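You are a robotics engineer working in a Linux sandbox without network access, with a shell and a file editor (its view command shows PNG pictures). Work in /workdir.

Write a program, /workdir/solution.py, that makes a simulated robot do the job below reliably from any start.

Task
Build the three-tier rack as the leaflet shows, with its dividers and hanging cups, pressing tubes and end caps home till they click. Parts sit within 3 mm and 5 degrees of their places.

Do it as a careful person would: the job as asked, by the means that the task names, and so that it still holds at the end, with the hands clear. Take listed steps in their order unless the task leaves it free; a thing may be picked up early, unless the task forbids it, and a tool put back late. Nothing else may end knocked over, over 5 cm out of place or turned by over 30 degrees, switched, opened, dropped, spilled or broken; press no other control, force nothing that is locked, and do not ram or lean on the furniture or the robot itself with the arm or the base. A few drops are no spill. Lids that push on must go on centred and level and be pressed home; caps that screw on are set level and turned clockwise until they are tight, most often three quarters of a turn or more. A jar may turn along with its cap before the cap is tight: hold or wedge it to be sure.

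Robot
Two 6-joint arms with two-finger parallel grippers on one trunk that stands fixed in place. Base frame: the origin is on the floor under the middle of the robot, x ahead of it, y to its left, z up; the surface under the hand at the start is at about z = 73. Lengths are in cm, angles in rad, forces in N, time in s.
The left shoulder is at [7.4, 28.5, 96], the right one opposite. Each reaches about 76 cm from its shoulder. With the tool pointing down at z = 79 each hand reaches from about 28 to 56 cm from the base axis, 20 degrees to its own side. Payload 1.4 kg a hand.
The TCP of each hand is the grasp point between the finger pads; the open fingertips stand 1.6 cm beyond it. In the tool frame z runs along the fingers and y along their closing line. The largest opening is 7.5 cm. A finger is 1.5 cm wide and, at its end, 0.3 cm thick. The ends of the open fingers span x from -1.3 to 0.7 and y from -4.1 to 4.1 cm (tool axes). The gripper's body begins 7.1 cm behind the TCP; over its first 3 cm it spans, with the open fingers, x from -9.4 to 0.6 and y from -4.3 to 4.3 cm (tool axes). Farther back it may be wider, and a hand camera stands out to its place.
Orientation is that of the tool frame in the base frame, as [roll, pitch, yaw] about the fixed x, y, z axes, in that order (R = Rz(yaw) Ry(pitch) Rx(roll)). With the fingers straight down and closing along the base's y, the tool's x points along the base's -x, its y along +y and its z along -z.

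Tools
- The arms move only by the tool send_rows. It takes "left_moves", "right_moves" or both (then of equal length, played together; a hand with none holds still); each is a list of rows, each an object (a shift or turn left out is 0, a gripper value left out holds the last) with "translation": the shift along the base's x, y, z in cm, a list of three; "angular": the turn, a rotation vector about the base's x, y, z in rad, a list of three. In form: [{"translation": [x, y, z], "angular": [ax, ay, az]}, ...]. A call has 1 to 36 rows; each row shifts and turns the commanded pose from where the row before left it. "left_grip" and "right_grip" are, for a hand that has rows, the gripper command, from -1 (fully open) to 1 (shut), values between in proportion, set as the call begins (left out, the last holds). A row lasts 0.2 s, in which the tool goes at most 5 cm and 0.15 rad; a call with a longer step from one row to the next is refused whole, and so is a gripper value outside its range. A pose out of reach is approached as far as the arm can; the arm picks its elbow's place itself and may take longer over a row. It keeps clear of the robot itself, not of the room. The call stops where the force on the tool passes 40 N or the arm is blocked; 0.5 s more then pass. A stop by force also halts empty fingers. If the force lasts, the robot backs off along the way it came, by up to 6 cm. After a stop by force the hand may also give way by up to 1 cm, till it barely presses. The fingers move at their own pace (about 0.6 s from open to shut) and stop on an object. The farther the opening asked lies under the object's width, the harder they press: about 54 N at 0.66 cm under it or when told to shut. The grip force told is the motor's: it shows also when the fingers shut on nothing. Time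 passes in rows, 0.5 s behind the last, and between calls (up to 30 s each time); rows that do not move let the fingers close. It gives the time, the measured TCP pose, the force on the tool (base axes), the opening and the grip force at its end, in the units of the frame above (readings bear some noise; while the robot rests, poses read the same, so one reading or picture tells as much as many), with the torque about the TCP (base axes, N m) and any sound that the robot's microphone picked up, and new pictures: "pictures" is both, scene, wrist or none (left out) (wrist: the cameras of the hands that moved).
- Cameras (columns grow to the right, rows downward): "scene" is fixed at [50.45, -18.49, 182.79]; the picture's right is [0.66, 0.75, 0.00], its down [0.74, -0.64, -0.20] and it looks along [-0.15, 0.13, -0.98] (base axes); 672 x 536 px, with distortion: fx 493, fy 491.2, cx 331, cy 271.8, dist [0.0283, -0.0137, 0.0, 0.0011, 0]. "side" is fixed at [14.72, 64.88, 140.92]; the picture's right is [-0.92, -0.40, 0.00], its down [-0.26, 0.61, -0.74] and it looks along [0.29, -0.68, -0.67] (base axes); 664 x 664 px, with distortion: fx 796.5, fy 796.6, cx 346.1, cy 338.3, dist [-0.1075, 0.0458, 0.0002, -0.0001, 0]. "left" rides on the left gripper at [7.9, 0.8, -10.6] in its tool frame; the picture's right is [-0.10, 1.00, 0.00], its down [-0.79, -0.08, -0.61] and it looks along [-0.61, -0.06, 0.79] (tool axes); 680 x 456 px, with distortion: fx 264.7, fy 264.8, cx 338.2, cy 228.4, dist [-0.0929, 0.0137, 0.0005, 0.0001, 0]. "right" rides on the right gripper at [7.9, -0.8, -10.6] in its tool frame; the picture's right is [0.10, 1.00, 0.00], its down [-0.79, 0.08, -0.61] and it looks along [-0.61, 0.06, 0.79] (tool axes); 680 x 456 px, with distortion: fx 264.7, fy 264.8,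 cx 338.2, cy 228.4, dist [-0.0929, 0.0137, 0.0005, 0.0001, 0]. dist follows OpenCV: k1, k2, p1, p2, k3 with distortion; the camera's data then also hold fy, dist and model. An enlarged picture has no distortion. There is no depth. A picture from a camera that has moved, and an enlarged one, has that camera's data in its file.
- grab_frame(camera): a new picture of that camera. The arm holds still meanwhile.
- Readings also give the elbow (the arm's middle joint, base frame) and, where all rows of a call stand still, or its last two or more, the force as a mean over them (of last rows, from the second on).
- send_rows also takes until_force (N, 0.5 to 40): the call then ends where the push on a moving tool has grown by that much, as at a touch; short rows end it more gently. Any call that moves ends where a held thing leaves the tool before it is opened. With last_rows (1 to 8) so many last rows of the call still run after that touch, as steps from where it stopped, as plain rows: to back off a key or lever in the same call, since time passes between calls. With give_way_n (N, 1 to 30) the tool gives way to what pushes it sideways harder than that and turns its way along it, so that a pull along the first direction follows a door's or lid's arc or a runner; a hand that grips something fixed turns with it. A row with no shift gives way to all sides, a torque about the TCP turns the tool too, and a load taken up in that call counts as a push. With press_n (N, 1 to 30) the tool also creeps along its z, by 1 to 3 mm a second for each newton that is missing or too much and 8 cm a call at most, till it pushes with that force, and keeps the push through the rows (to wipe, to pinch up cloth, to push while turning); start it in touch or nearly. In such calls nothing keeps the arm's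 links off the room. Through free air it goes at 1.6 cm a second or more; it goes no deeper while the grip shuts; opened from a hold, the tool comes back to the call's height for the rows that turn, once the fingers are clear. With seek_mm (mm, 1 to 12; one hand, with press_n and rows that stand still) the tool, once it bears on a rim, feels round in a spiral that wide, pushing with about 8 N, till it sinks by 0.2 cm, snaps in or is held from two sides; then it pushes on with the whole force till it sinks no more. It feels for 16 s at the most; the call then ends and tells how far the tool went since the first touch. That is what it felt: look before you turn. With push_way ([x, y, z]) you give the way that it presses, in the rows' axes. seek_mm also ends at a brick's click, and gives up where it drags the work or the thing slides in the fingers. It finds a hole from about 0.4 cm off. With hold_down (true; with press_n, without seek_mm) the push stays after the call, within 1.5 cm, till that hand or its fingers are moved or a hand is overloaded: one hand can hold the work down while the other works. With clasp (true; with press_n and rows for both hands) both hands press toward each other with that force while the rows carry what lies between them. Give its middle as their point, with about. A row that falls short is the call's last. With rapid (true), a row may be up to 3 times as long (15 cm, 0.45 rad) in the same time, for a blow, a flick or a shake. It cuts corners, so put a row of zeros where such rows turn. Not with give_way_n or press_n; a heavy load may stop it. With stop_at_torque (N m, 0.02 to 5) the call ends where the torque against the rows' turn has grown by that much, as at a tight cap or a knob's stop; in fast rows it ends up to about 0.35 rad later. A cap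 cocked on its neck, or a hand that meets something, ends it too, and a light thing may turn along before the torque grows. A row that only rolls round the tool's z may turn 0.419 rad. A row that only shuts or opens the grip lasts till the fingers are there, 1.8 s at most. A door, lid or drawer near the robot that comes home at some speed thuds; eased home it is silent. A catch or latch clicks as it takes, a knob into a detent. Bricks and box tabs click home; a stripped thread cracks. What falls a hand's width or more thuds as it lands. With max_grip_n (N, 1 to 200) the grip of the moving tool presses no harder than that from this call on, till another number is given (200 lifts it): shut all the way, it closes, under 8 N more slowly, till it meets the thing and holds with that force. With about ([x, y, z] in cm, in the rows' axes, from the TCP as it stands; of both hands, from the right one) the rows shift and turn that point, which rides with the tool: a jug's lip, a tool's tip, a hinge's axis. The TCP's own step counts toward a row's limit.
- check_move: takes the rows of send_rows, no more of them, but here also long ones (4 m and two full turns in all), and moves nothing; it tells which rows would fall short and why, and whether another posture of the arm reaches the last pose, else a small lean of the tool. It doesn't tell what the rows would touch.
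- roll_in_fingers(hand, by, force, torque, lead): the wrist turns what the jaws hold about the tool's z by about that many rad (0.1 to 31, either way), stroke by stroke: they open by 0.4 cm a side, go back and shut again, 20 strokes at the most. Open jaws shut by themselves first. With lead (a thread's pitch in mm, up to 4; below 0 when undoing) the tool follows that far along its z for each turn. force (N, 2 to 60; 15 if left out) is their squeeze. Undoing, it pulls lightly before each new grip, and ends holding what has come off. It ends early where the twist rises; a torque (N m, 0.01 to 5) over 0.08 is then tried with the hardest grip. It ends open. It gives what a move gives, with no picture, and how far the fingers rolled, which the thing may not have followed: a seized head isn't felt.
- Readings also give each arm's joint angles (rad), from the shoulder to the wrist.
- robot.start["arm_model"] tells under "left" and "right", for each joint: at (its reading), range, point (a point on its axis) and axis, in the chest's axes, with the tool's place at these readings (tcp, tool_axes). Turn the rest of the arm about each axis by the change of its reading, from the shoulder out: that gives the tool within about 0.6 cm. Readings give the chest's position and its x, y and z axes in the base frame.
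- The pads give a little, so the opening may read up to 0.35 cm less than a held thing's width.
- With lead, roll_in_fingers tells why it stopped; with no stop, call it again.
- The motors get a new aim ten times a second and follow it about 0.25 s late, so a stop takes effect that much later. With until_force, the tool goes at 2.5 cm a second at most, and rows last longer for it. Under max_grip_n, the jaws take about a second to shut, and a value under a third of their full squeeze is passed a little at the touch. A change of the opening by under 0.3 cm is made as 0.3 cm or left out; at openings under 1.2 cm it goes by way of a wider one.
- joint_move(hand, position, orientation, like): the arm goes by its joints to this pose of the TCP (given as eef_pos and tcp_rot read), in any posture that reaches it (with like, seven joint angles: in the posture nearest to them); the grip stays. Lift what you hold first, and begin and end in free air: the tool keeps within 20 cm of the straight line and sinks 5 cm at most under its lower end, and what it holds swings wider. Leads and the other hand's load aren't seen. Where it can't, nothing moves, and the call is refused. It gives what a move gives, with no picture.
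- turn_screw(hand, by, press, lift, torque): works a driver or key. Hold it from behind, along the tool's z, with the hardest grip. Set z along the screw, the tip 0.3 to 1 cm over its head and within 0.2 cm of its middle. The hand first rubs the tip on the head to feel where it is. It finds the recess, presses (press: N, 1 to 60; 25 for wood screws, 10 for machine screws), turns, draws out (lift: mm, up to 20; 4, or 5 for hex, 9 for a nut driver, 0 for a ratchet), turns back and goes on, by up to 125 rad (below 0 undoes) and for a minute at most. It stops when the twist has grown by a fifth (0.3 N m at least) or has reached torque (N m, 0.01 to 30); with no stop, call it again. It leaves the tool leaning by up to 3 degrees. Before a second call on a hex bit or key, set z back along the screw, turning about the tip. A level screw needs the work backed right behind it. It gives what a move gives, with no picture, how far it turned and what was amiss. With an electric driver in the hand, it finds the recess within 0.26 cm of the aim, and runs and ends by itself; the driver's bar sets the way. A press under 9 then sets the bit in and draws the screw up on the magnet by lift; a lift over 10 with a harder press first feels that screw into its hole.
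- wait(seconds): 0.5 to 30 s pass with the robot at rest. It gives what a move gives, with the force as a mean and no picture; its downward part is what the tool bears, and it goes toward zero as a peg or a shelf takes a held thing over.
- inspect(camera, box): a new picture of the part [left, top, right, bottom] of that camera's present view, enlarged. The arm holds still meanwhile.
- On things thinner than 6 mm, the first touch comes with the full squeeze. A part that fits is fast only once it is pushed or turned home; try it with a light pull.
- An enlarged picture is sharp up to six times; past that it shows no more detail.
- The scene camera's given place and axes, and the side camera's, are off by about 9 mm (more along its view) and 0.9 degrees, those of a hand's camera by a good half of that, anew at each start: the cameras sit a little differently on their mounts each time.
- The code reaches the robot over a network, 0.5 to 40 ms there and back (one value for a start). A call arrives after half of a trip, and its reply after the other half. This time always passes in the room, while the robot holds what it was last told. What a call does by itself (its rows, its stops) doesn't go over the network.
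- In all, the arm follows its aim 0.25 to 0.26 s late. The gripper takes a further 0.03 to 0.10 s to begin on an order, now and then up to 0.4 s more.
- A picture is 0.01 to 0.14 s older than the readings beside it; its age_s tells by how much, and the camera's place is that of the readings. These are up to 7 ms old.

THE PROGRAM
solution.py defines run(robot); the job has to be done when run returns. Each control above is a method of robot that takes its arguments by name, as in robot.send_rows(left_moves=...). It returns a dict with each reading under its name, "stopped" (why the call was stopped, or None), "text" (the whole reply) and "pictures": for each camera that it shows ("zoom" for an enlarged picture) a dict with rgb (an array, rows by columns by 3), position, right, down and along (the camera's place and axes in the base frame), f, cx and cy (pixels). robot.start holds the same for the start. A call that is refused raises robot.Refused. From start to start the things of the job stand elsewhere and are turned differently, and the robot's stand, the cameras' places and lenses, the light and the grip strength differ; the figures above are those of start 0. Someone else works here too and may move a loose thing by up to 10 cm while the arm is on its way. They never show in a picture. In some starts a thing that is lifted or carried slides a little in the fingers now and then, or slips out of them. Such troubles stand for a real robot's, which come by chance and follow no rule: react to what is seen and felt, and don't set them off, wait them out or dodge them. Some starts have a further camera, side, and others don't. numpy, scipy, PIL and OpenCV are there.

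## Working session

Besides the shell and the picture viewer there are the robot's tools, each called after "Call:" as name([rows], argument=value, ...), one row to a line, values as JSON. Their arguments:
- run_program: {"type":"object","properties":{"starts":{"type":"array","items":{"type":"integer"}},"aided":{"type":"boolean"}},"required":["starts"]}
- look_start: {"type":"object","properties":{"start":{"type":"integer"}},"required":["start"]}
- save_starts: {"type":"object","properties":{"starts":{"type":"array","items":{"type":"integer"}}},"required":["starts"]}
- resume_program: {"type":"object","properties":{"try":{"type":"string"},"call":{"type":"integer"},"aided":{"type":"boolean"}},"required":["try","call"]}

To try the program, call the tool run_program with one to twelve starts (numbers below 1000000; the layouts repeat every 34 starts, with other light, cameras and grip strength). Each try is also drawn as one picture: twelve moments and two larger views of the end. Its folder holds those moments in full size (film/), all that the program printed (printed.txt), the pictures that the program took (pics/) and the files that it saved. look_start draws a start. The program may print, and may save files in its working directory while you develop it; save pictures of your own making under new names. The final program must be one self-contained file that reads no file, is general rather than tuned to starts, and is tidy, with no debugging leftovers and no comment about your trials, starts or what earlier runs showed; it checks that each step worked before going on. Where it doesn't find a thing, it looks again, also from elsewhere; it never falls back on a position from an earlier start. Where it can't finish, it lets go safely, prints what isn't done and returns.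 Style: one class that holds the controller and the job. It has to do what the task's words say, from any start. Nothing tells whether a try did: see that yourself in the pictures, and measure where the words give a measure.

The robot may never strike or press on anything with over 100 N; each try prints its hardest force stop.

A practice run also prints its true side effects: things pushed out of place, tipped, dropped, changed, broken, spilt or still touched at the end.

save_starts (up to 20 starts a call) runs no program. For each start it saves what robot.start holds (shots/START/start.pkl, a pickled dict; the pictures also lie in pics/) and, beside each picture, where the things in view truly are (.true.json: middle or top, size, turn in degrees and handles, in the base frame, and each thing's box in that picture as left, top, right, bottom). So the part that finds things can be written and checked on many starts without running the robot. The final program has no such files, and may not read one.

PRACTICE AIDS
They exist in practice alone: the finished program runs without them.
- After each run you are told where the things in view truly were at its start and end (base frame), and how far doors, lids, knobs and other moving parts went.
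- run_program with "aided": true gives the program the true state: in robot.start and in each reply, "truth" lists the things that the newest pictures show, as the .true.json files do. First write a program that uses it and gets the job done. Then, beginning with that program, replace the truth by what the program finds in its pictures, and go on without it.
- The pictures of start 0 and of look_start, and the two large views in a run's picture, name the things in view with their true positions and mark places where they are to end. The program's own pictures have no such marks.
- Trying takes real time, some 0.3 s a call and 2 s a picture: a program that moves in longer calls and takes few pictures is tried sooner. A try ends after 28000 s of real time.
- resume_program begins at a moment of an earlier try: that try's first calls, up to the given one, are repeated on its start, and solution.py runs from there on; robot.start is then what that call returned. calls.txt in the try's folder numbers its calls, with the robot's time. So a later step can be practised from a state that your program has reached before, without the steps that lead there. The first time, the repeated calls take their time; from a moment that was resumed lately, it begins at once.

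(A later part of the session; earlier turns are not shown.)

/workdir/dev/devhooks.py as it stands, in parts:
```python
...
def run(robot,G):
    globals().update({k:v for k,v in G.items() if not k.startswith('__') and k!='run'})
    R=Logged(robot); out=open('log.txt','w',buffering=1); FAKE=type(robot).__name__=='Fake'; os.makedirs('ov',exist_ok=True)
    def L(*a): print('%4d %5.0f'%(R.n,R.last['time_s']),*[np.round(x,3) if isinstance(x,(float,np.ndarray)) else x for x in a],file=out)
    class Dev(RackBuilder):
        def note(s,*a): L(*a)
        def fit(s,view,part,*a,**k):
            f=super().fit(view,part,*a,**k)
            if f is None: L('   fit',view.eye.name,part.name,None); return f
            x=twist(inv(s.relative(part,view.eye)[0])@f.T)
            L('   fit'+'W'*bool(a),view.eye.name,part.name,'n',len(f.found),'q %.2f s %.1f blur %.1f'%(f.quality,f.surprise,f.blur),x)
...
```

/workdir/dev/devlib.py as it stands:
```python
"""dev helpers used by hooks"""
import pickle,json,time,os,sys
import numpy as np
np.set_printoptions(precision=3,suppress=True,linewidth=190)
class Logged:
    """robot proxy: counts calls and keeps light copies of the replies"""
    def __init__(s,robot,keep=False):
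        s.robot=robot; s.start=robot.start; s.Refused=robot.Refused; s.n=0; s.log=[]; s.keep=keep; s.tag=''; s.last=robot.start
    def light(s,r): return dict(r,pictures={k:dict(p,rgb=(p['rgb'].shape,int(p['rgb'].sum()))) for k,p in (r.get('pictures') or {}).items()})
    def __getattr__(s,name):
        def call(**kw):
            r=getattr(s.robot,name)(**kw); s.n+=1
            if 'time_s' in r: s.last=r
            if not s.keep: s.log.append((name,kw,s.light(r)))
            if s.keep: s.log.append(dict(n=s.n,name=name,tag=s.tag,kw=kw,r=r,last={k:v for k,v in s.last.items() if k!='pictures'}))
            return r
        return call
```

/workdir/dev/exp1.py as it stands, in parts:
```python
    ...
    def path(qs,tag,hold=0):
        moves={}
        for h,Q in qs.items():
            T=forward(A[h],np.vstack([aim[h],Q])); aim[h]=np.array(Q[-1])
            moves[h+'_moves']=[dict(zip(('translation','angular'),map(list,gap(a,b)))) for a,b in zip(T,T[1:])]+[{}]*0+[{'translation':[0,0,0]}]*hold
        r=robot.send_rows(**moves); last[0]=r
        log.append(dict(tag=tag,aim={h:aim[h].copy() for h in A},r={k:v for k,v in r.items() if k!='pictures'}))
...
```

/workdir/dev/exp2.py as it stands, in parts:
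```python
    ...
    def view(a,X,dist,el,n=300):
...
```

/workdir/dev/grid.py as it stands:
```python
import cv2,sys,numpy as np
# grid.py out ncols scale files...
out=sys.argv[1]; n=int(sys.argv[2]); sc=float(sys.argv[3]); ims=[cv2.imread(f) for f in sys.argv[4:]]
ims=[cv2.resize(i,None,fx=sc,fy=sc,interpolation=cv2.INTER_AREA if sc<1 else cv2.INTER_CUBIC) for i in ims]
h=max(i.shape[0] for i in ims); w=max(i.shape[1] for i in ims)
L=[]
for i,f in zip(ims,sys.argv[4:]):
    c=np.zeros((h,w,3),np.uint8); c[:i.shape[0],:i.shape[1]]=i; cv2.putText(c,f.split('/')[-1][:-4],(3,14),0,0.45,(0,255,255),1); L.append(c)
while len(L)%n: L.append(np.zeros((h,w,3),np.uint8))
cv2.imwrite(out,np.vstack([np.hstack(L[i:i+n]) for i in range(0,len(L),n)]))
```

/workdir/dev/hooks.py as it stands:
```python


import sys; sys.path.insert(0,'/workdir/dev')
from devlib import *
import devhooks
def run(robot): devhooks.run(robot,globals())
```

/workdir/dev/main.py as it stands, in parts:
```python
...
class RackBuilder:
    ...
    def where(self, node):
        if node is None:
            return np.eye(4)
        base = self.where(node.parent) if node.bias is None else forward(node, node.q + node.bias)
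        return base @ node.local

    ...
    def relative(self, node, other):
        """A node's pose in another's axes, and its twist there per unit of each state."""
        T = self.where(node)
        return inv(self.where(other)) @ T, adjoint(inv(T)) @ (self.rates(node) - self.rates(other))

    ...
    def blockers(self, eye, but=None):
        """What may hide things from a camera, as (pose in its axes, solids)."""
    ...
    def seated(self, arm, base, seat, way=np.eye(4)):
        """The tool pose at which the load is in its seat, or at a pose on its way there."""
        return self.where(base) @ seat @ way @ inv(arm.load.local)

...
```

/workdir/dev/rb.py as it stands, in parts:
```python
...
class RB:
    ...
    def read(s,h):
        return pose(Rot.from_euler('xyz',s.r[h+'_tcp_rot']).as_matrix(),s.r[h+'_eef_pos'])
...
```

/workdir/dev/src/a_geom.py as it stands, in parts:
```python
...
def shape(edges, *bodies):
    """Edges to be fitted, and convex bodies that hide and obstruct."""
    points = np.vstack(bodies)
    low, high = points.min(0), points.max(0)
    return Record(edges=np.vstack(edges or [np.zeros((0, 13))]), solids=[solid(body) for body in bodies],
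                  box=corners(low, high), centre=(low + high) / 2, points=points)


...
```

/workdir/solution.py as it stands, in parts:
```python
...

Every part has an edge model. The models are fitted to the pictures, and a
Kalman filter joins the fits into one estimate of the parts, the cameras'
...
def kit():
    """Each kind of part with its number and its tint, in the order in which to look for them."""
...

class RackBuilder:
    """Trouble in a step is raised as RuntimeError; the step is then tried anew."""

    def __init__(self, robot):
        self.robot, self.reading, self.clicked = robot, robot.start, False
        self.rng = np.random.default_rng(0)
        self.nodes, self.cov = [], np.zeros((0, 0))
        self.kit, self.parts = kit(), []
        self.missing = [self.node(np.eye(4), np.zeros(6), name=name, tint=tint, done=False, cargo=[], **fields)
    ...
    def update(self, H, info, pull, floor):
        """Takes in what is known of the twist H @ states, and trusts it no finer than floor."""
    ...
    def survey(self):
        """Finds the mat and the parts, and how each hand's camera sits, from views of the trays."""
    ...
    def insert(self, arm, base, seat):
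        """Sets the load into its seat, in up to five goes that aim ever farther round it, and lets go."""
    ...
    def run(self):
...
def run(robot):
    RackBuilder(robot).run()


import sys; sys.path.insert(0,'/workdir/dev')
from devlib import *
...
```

```bash
cd /workdir; cat > dev/tr.sh <<'E'
#!/bin/bash
# tr.sh RUN : trouble lines of each start
for d in runs/$1_start*; do echo "== $d $(grep -c AGAIN $d/log.txt) again: $(grep AGAIN $d/log.txt | awk '{printf "%s@%s ", $4, $1}')"; grep -E "TROUBLE|NOROUTE|SURVEY missing \['|Trace|TEXT|seated.*False" $d/log.txt | grep -v "heard: snap" | cut -c1-${2:-130} | awk '{k=$0; sub(/^ *[0-9]+ +[0-9]+/,"",k); if(k!=p) print; p=k}' | head -${3:-9}; done
E
chmod +x dev/tr.sh; dev/tr.sh 020
```

```text
== runs/020_start1 0 again: 
 434   674 TROUBLE no grasp takes the pink tray to its place
 606   943 TROUBLE no grasp takes the cap to its place
== runs/020_start12 0 again: 
  75   102 TROUBLE the fingers do not get to the cup
 667  1050   TEXT right hand out of reach, approached as far as the arm can: row 25 (row 25: the arm would meet the robot's body; 
 668  1051 TROUBLE the right arm was stopped (it fell short)
 671  1055   TEXT right hand out of reach, approached as far as the arm can: row 1 (row 1: the arm would meet the robot's body; sh
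 672  1056 TROUBLE the right arm was stopped (it fell short)
 675  1060   TEXT right hand out of reach, approached as far as the arm can: row 1 (row 1: the arm would meet the robot's body; sh
 675  1060 TROUBLE the right arm was stopped (it fell short)
 678  1063   TEXT right hand out of reach, approached as far as the arm can: row 1 (row 1: the arm would meet the robot's body; sh
 678  1063 TROUBLE the right arm was stopped (it fell short)
== runs/020_start13 0 again: 
  66    80 SURVEY missing ['cap']
 602   921 TROUBLE no cap is to be found
 609   940 TROUBLE no grasp takes the cap to its place
== runs/020_start14 0 again: 
 279   427 TROUBLE the right arm was stopped (stopped in row 6 (right hand): the held thing left the tool; the commanded pose is n
== runs/020_start15 9 again: divider@119 divider@126 divider@133 divider@138 divider@146 divider@158 divider@200 divider@210 divider@221 
 147   181 TROUBLE the divider does not go in
== runs/020_start4 2 again: white@246 white@264 
== runs/020_start5 0 again: 
== runs/020_start8 1 again: divider@105 
 521   825   TEXT stops so far: 1
 521   825 TROUBLE the right arm was stopped (stopped in row 3 (right hand): the arm was blocked (hand on something outside); the 
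 522   826   TEXT stops so far: 1
 542   847   TEXT stops so far: 2
 542   847 TROUBLE the right arm was stopped (stopped in row 3 (right hand): the arm was blocked (hand on something outside); the 
 543   848   TEXT stops so far: 2
 567   873   TEXT stops so far: 3
 567   873 TROUBLE the right arm was stopped (stopped in row 3 (right hand): the arm was blocked (hand on something outside); the 
 568   874   TEXT stops so far: 3
```

```bash
cd /workdir
cat > dev/replay.py <<'E'
"""replay(run_dir, upto_call) -> builder in the state when that call was about to be made (same code as the run)"""
import sys,os,pickle,glob,numpy as np,cv2
sys.path.insert(0,'/workdir/dev'); np.set_printoptions(precision=2,suppress=True,linewidth=190)
class Stop(BaseException): pass
class Replay:
    class Refused(Exception): pass
    def __init__(s,d,upto):
        start,s.log=pickle.load(open(d+'/replies.pkl','rb')); s.n=0; s.upto=upto; s.files=sorted(glob.glob(d+'/pics/*.png'),key=lambda f:int(os.path.basename(f).split('_')[0])); s.start=s.fill(start)
    def fill(s,r):
        P={}
        for k,p in r['pictures'].items():
            for f in s.files[:8]:
                im=cv2.imread(f)[...,::-1]
                if (im.shape,int(im.sum()))==p['rgb']: s.files.remove(f); P[k]=dict(p,rgb=im.copy()); break
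            else: raise KeyError((s.n,k))
        return dict(r,pictures=P)
    def __getattr__(s,name):
        def call(**kw):
            if s.n+1>=s.upto or s.n>=len(s.log): raise Stop
            nm,k,r=s.log[s.n]; s.n+=1; assert nm==name,(s.n,nm,name); return s.fill(r)
        return call
def load(d):
    src=open(d+'/solution.py').read().split("import sys; sys.path")[0]; G={'__name__':'old'}; exec(compile(src,d+'/solution.py','exec'),G); return G
def replay(d,upto,wrap=None):
    G=load(d); R=Replay(d,upto); C=G['RackBuilder']; C.note=lambda *a:None
    b=(wrap(C,R) if wrap else C)(R)
    try: b.run()
    except Stop: pass
    return b,G
def modern(b):
    """the same state under the present code"""
    import main
    n=main.RackBuilder.__new__(main.RackBuilder); n.__dict__.update(b.__dict__); n.note=lambda *a:None; n.kit=main.kit()
    for p in n.nodes:
        if getattr(p,'name',0) in n.kit: vars(p).update(n.kit[p.name][2])
    return n
E
python3 - <<'E'
import pickle,numpy as np,sys
sys.path.insert(0,'dev'); from main import *
np.set_printoptions(precision=2,suppress=True,linewidth=190)
for n in (1,4,5,8,12,13,14,15):
    S=pickle.load(open(f'runs/020_start{n}/survey.pkl','rb'))
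    H=[T for nm,T,p in S if nm=='holder']
    for nm,T,p in S:
        if nm=='cap' and p=='mat':
            h=min(H,key=lambda h:norm(h[:3,3]-T[:3,3])); L=inv(h)@T
            print(n,'cap at',T[:2,3],'axis yaw',round(np.degrees(np.arctan2(T[1,2],T[0,2]))),'rel holder',T[:2,3]-h[:2,3])
E
grep -h -E "locate cap|unpack cap" runs/020_start13/log.txt | cut -c1-120 | head -12
```

```text
1 cap at [ 44.57 -19.14] axis yaw -87 rel holder [ 3.12 11.24]
1 cap at [ 40.45 -28.25] axis yaw 15 rel holder [-1.01  2.13]
4 cap at [ 50.77 -22.61] axis yaw -176 rel holder [-1.23 12.91]
5 cap at [ 54.42 -18.63] axis yaw 158 rel holder [ 3.91 11.34]
8 cap at [ 47.   -13.17] axis yaw -127 rel holder [ 1.87 11.43]
8 cap at [ 47.01 -38.06] axis yaw 36 rel holder [  1.89 -13.46]
12 cap at [ 43.82 -21.45] axis yaw 77 rel holder [3.54 9.29]
13 cap at [ 45.8  -24.55] axis yaw 108 rel holder [ 1.88 10.89]
14 cap at [ 49.5  -30.23] axis yaw 106 rel holder [3.09 9.85]
15 cap at [ 42.   -23.87] axis yaw -174 rel holder [ 1.16 10.52]
  13    10 unpack cap [0. 0. 0. 0.]
  15    10 unpack cap [0. 0. 0. 0.]
  17    10 unpack cap [0. 0. 0. 0.]
  19    10 unpack cap [0. 0. 0. 0.]
  25    10 locate cap [ 47.366 -24.308  74.598] 0.843 0.593 [1.433 1.431 1.2   0.541]
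  26    10 locate cap [ 45.404 -33.448  74.598] 0.422 0.071 [0.493 0.273 0.316 0.203]
  27    10 locate cap [ 45.427 -43.057  74.598] 0.438 0.066 [0.503 0.441 0.466 0.461]
  28    10 locate cap [ 45.215 -38.245  74.598] 0.45 0.046 [0.495 0.277 0.368 0.222]
  41    52 unpack cap [0. 0. 0. 0.]
  42    52 locate cap [ 43.762 -33.451  74.503] 0.431 0.077 [0.508 0.285 0.272 0.41 ]
  43    52 locate cap [ 43.558 -38.247  74.503] 0.436 0.045 [0.458 0.482 0.285 0.283]
  44    52 locate cap [ 43.754 -43.06   74.503] 0.406 0.081 [0.485 0.474 0.399 0.329]
```

```bash
cd /workdir && for n in 1 13; do grep -h -E "locate (cap|holder)|unpack" runs/020_start$n/log.txt | cut -c1-110 | head -22; done; python3 dev/grid.py dev/g.png 4 0.55 runs/020_start1/ov/00{15,17,19,25,26}.jpg runs/020_start13/ov/00{15,17,19,26,42,43}.jpg
```

```text
  12    11 locate holder [ 41.647 -30.821  74.494] 0.908 0.655 [ 1.561 -0.608  1.562 -0.287]
  13    11 unpack white tube [ 0.03   0.097  0.112 -0.433]
  13    11 unpack blue tube [-0.407 -0.339 -0.284  0.   ]
  13    11 unpack cap [0. 0. 0. 0.]
  14    11 locate holder [ 52.03  -30.109  74.494] 0.855 0.44 [ 1.273 -0.135  1.273  0.137]
  15    11 unpack white tube [0.498 0.448 0.564 0.537]
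  15    11 unpack blue tube [1.104 0.998 0.934 0.966]
  15    11 unpack cap [0. 0. 0. 0.]
  16    11 locate holder [ 41.372 -30.777  74.497] 0.917 0.654 [ 1.57   1.571  0.154 -0.29 ]
  17    11 unpack white tube [ 0.021  0.075  0.073 -0.427]
  17    11 unpack blue tube [0. 0. 0. 0.]
  17    11 unpack cap [0. 0. 0. 0.]
  18    11 locate holder [50.149 27.639 74.497] 0.886 0.224 [ 1.104 -0.458  0.148  0.115]
  19    11 unpack white tube [1.311 1.298 1.265 1.302]
  19    11 unpack blue tube [0. 0. 0. 0.]
  19    11 unpack cap [0. 0. 0. 0.]
  20    11 locate holder [ 41.355 -30.865  74.498] 0.917 0.653 [ 1.569  0.192  0.512 -0.36 ]
  21    11 unpack white tube [0. 0. 0. 0.]
  21    11 unpack blue tube [0. 0. 0. 0.]
  21    11 unpack cap [0. 0. 0. 0.]
  22    11 locate holder [39.608 25.921 74.498] 0.355 -0.142 [ 0.216 -0.288 -0.292 -0.453]
  24    11 unpack divider [-0.454 -0.435 -0.476 -0.411]
  12    10 locate holder [57.433 22.077 74.452] 0.872 0.471 [ 1.335 -0.301  0.664  0.181]
  13    10 unpack white tube [1.385 1.331 1.314 1.371]
  13    10 unpack blue tube [0.355 0.328 0.014 0.021]
  13    10 unpack cap [0. 0. 0. 0.]
  14    10 locate holder [ 45.624 -35.527  74.452] 0.953 0.666 [ 1.584 -0.266 -0.254 -0.442]
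  15    10 unpack white tube [0. 0. 0. 0.]
  15    10 unpack blue tube [-0.384 -0.276 -0.265  0.   ]
  15    10 unpack cap [0. 0. 0. 0.]
  16    10 locate holder [ 56.031 -35.529  74.452] 0.907 0.503 [1.382 0.387 1.208 0.203]
  17    10 unpack white tube [0. 0. 0. 0.]
  17    10 unpack blue tube [0.874 0.871 0.901 0.921]
  17    10 unpack cap [0. 0. 0. 0.]
  18    10 locate holder [ 45.647 -35.493  74.451] 0.953 0.666 [ 1.59  -0.343 -0.209 -0.44 ]
  19    10 unpack white tube [0. 0. 0. 0.]
  19    10 unpack blue tube [0. 0. 0. 0.]
  19    10 unpack cap [0. 0. 0. 0.]
  20    10 locate holder [46.972 20.497 74.451] 0.407 0.431 [ 0.82   0.199 -0.06  -0.395]
  22    10 unpack divider [-0.5   -0.5   -0.494 -0.466]
  24    10 unpack divider [1.395 1.408 1.392 1.393]
  25    10 locate cap [ 47.366 -24.308  74.598] 0.843 0.593 [1.433 1.431 1.2   0.541]
  26    10 locate cap [ 45.404 -33.448  74.598] 0.422 0.071 [0.493 0.273 0.316 0.203]
  27    10 locate cap [ 45.427 -43.057  74.598] 0.438 0.066 [0.503 0.441 0.466 0.461][ WARN:0@0.022] global loadsave.cpp:275 findDecoder imread_('runs/020_start13/ov/0019.jpg'): can't open/read file: check file path/integrity
Traceback (most recent call last):
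  File "/workdir/dev/grid.py", line 4, in <module>
    ims=[cv2.resize(i,None,fx=sc,fy=sc,interpolation=cv2.INTER_AREA if sc<1 else cv2.INTER_CUBIC) for i in ims]
         ~~~~~~~~~~^^^^^^^^^^^^^^^^^^^^^^^^^^^^^^^^^^^^^^^^^^^^^^^^^^^^^^^^^^^^^^^^^^^^^^^^^^^^^^
cv2.error: OpenCV(4.12.0) /io/opencv/modules/imgproc/src/resize.cpp:4208: error: (-215:Assertion failed) !ssize.empty() in function 'resize'
```

View /workdir/dev/g.png

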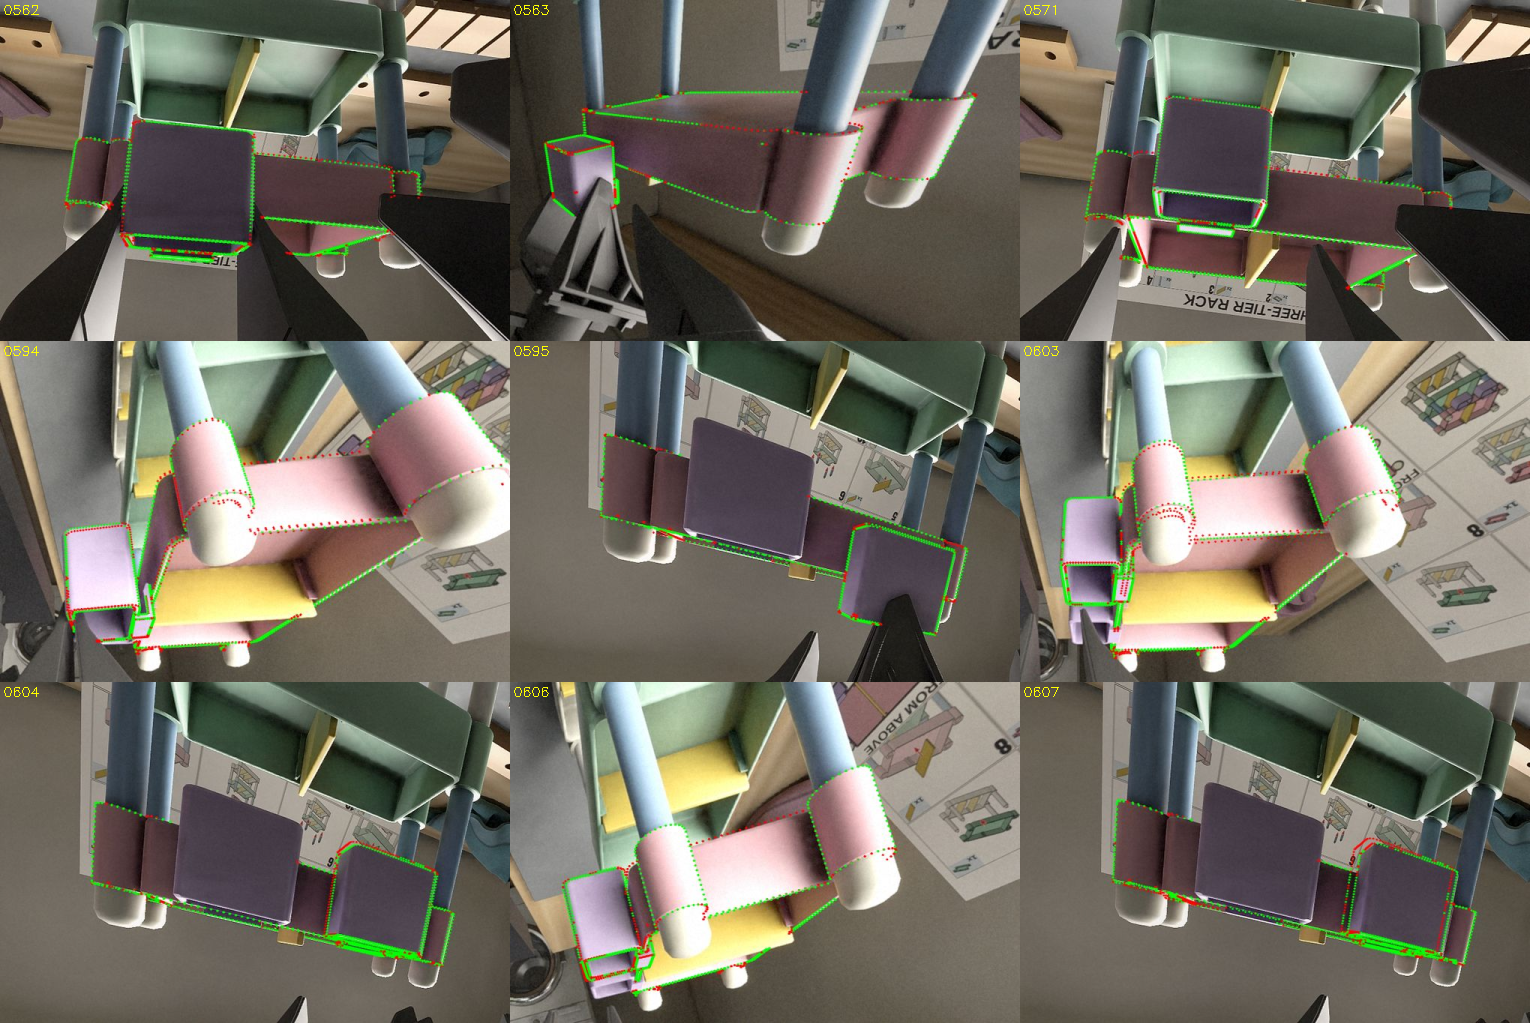

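```bash
cd /workdir && grep -h "unpack cap" runs/0{18,20}_start*/log.txt | grep -v "0. 0. 0. 0" | cut -c1-60 | tr '\n' ';'; cat > dev/u2.py <<'E'
from replay import *
def wrap(C,R):
    class W(C):
        def fit(s,view,part,*a):
            f=super().fit(view,part,*a)
            if part.name=='cap' and R.n==15:
                G=C.fit.__globals__; T=s.relative(part,view.eye)[0]; up=s.where(part)[2,:3]
                print([len(G['outline'](view,T,part.shape.edges,up,b).points) for b in ([],[(T,part.shape.solids)],s.blockers(view.eye,part))],len(part.shape.edges)); cv2.imwrite('dev/g.png',view.rgb[...,::-1])
            return f
    return W
b,G=replay('runs/020_start13',17,wrap)
E
python3 dev/u2.py; sed -n 72,94p dev/src/a_geom.py
```

```text
  13    11 unpack cap [0.769 0.955 0.979 0.96 ];  13    11 unpack cap [ 0.941  1.036  1.081 -0.497];  15    11 unpack cap [-0.062 -0.163 -0.213 -0.153];  17    11 unpack cap [ 0.275 -0.176 -0.191 -0.199];  13     8 unpack cap [ 1.127  1.115  1.112 -0.472];  15     8 unpack cap [ 0.094 -0.089 -0.152 -0.239];  17     8 unpack cap [-0.139  0.013  0.065  0.035];  13     9 unpack cap [ 1.214  1.209  1.323 -0.495];  15     9 unpack cap [ 0.029 -0.052 -0.217  0.104];  17     9 unpack cap [ 0.367  0.213 -0.11  -0.095];  13     8 unpack cap [-0.187 -0.34  -0.34  -0.376];  15     8 unpack cap [0.917 0.992 0.903 0.978];  13     9 unpack cap [-0.496  1.098  1.122 -0.474];  15     9 unpack cap [-0.115 -0.257 -0.149 -0.193];  17     9 unpack cap [-0.26  -0.291 -0.391 -0.333];  19     9 unpack cap [-0.177 -0.109 -0.215 -0.176];  57    64 unpack cap [0.602 0.724 0.751 0.009];  19    10 unpack cap [0.308 0.    0.    0.   ];  51    57 unpack cap [0.565 0.584 0.585 0.506];  48    57 unpack cap [0.251 0.491 0.466 0.   ];  15     8 unpack cap [ 0.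    -0.083 -0.139 -0.112];  19     8 unpack cap [ 0.    -0.084  0.108  0.   ];  52    60 unpack cap [0.519 0.581 0.638 0.476];  15     8 unpack cap [ 0.     0.    -0.152  0.   ];  19     8 unpack cap [ 0.     0.    -0.091 -0.049];  51    57 unpack cap [0.411 0.572 0.555 0.106];  51    57 unpack cap [ 0.529  0.611  0.663 -0.463];  13     8 unpack cap [1.158 1.174 1.182 0.   ];  13     9 unpack cap [0.    1.143 1.078 0.   ];  15     9 unpack cap [-0.01  0.    0.    0.  ];  17     9 unpack cap [-0.498 -0.165 -0.117 -0.122];[76, 47, 47] 928
[74, 46, 46] 928
[74, 46, 46] 928
[74, 46, 46] 928

def downward(yaw, tilt):
    """Tool axes: fingers down, then leant forward by tilt, facing yaw."""
    return pose(turn=yaw * UP) @ pose(turn=(0, np.pi - tilt, 0))


# ---------------------------------------------------------------- shapes

def ring(radius, z, centre=(0, 0), count=32):
    angle = np.arange(count) * 2 * np.pi / count
    return np.c_[centre + radius * np.c_[np.cos(angle), np.sin(angle)], np.full(count, z)]


def rounded(a, b, radius, z, centre=(0, 0)):
    """A rectangle of half sides a and b with round corners."""
    angle = (np.arange(4)[:, None] + np.linspace(0, 1, 5)).ravel() * np.pi / 2
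    corner = np.repeat([(1, 1), (-1, 1), (-1, -1), (1, -1)], 5, 0) * (a - radius, b - radius)
    return np.c_[centre + corner + radius * np.c_[np.cos(angle), np.sin(angle)], np.full(20, z)]


def loft(rings, pitch=0.22):
    """Points on the convex edges of the skin through the rings.
```

```bash
cd /workdir; wc -l dev/src/*.py; cat dev/build.sh; ls runs | tail -20
```

```text
  258 dev/src/a_geom.py
  251 dev/src/b_vis.py
   93 dev/src/c_arm.py
  106 dev/src/d_parts.py
  419 dev/src/e_core.py
  168 dev/src/f_find.py
  390 dev/src/g_job.py
 1685 total
#!/bin/bash
# build.sh [final]
cd /workdir; cat dev/src/*.py > dev/main.py
if [ "$1" = final ]; then cp dev/main.py solution.py; else cat dev/main.py dev/hooks.py > solution.py; fi
017_start5
017_start6
017_start7
017_start8
017_start9
018_start0
018_start1
018_start3
018_start4
018_start7
018_start8
019_start8
020_start1
020_start12
020_start13
020_start14
020_start15
020_start4
020_start5
020_start8
```

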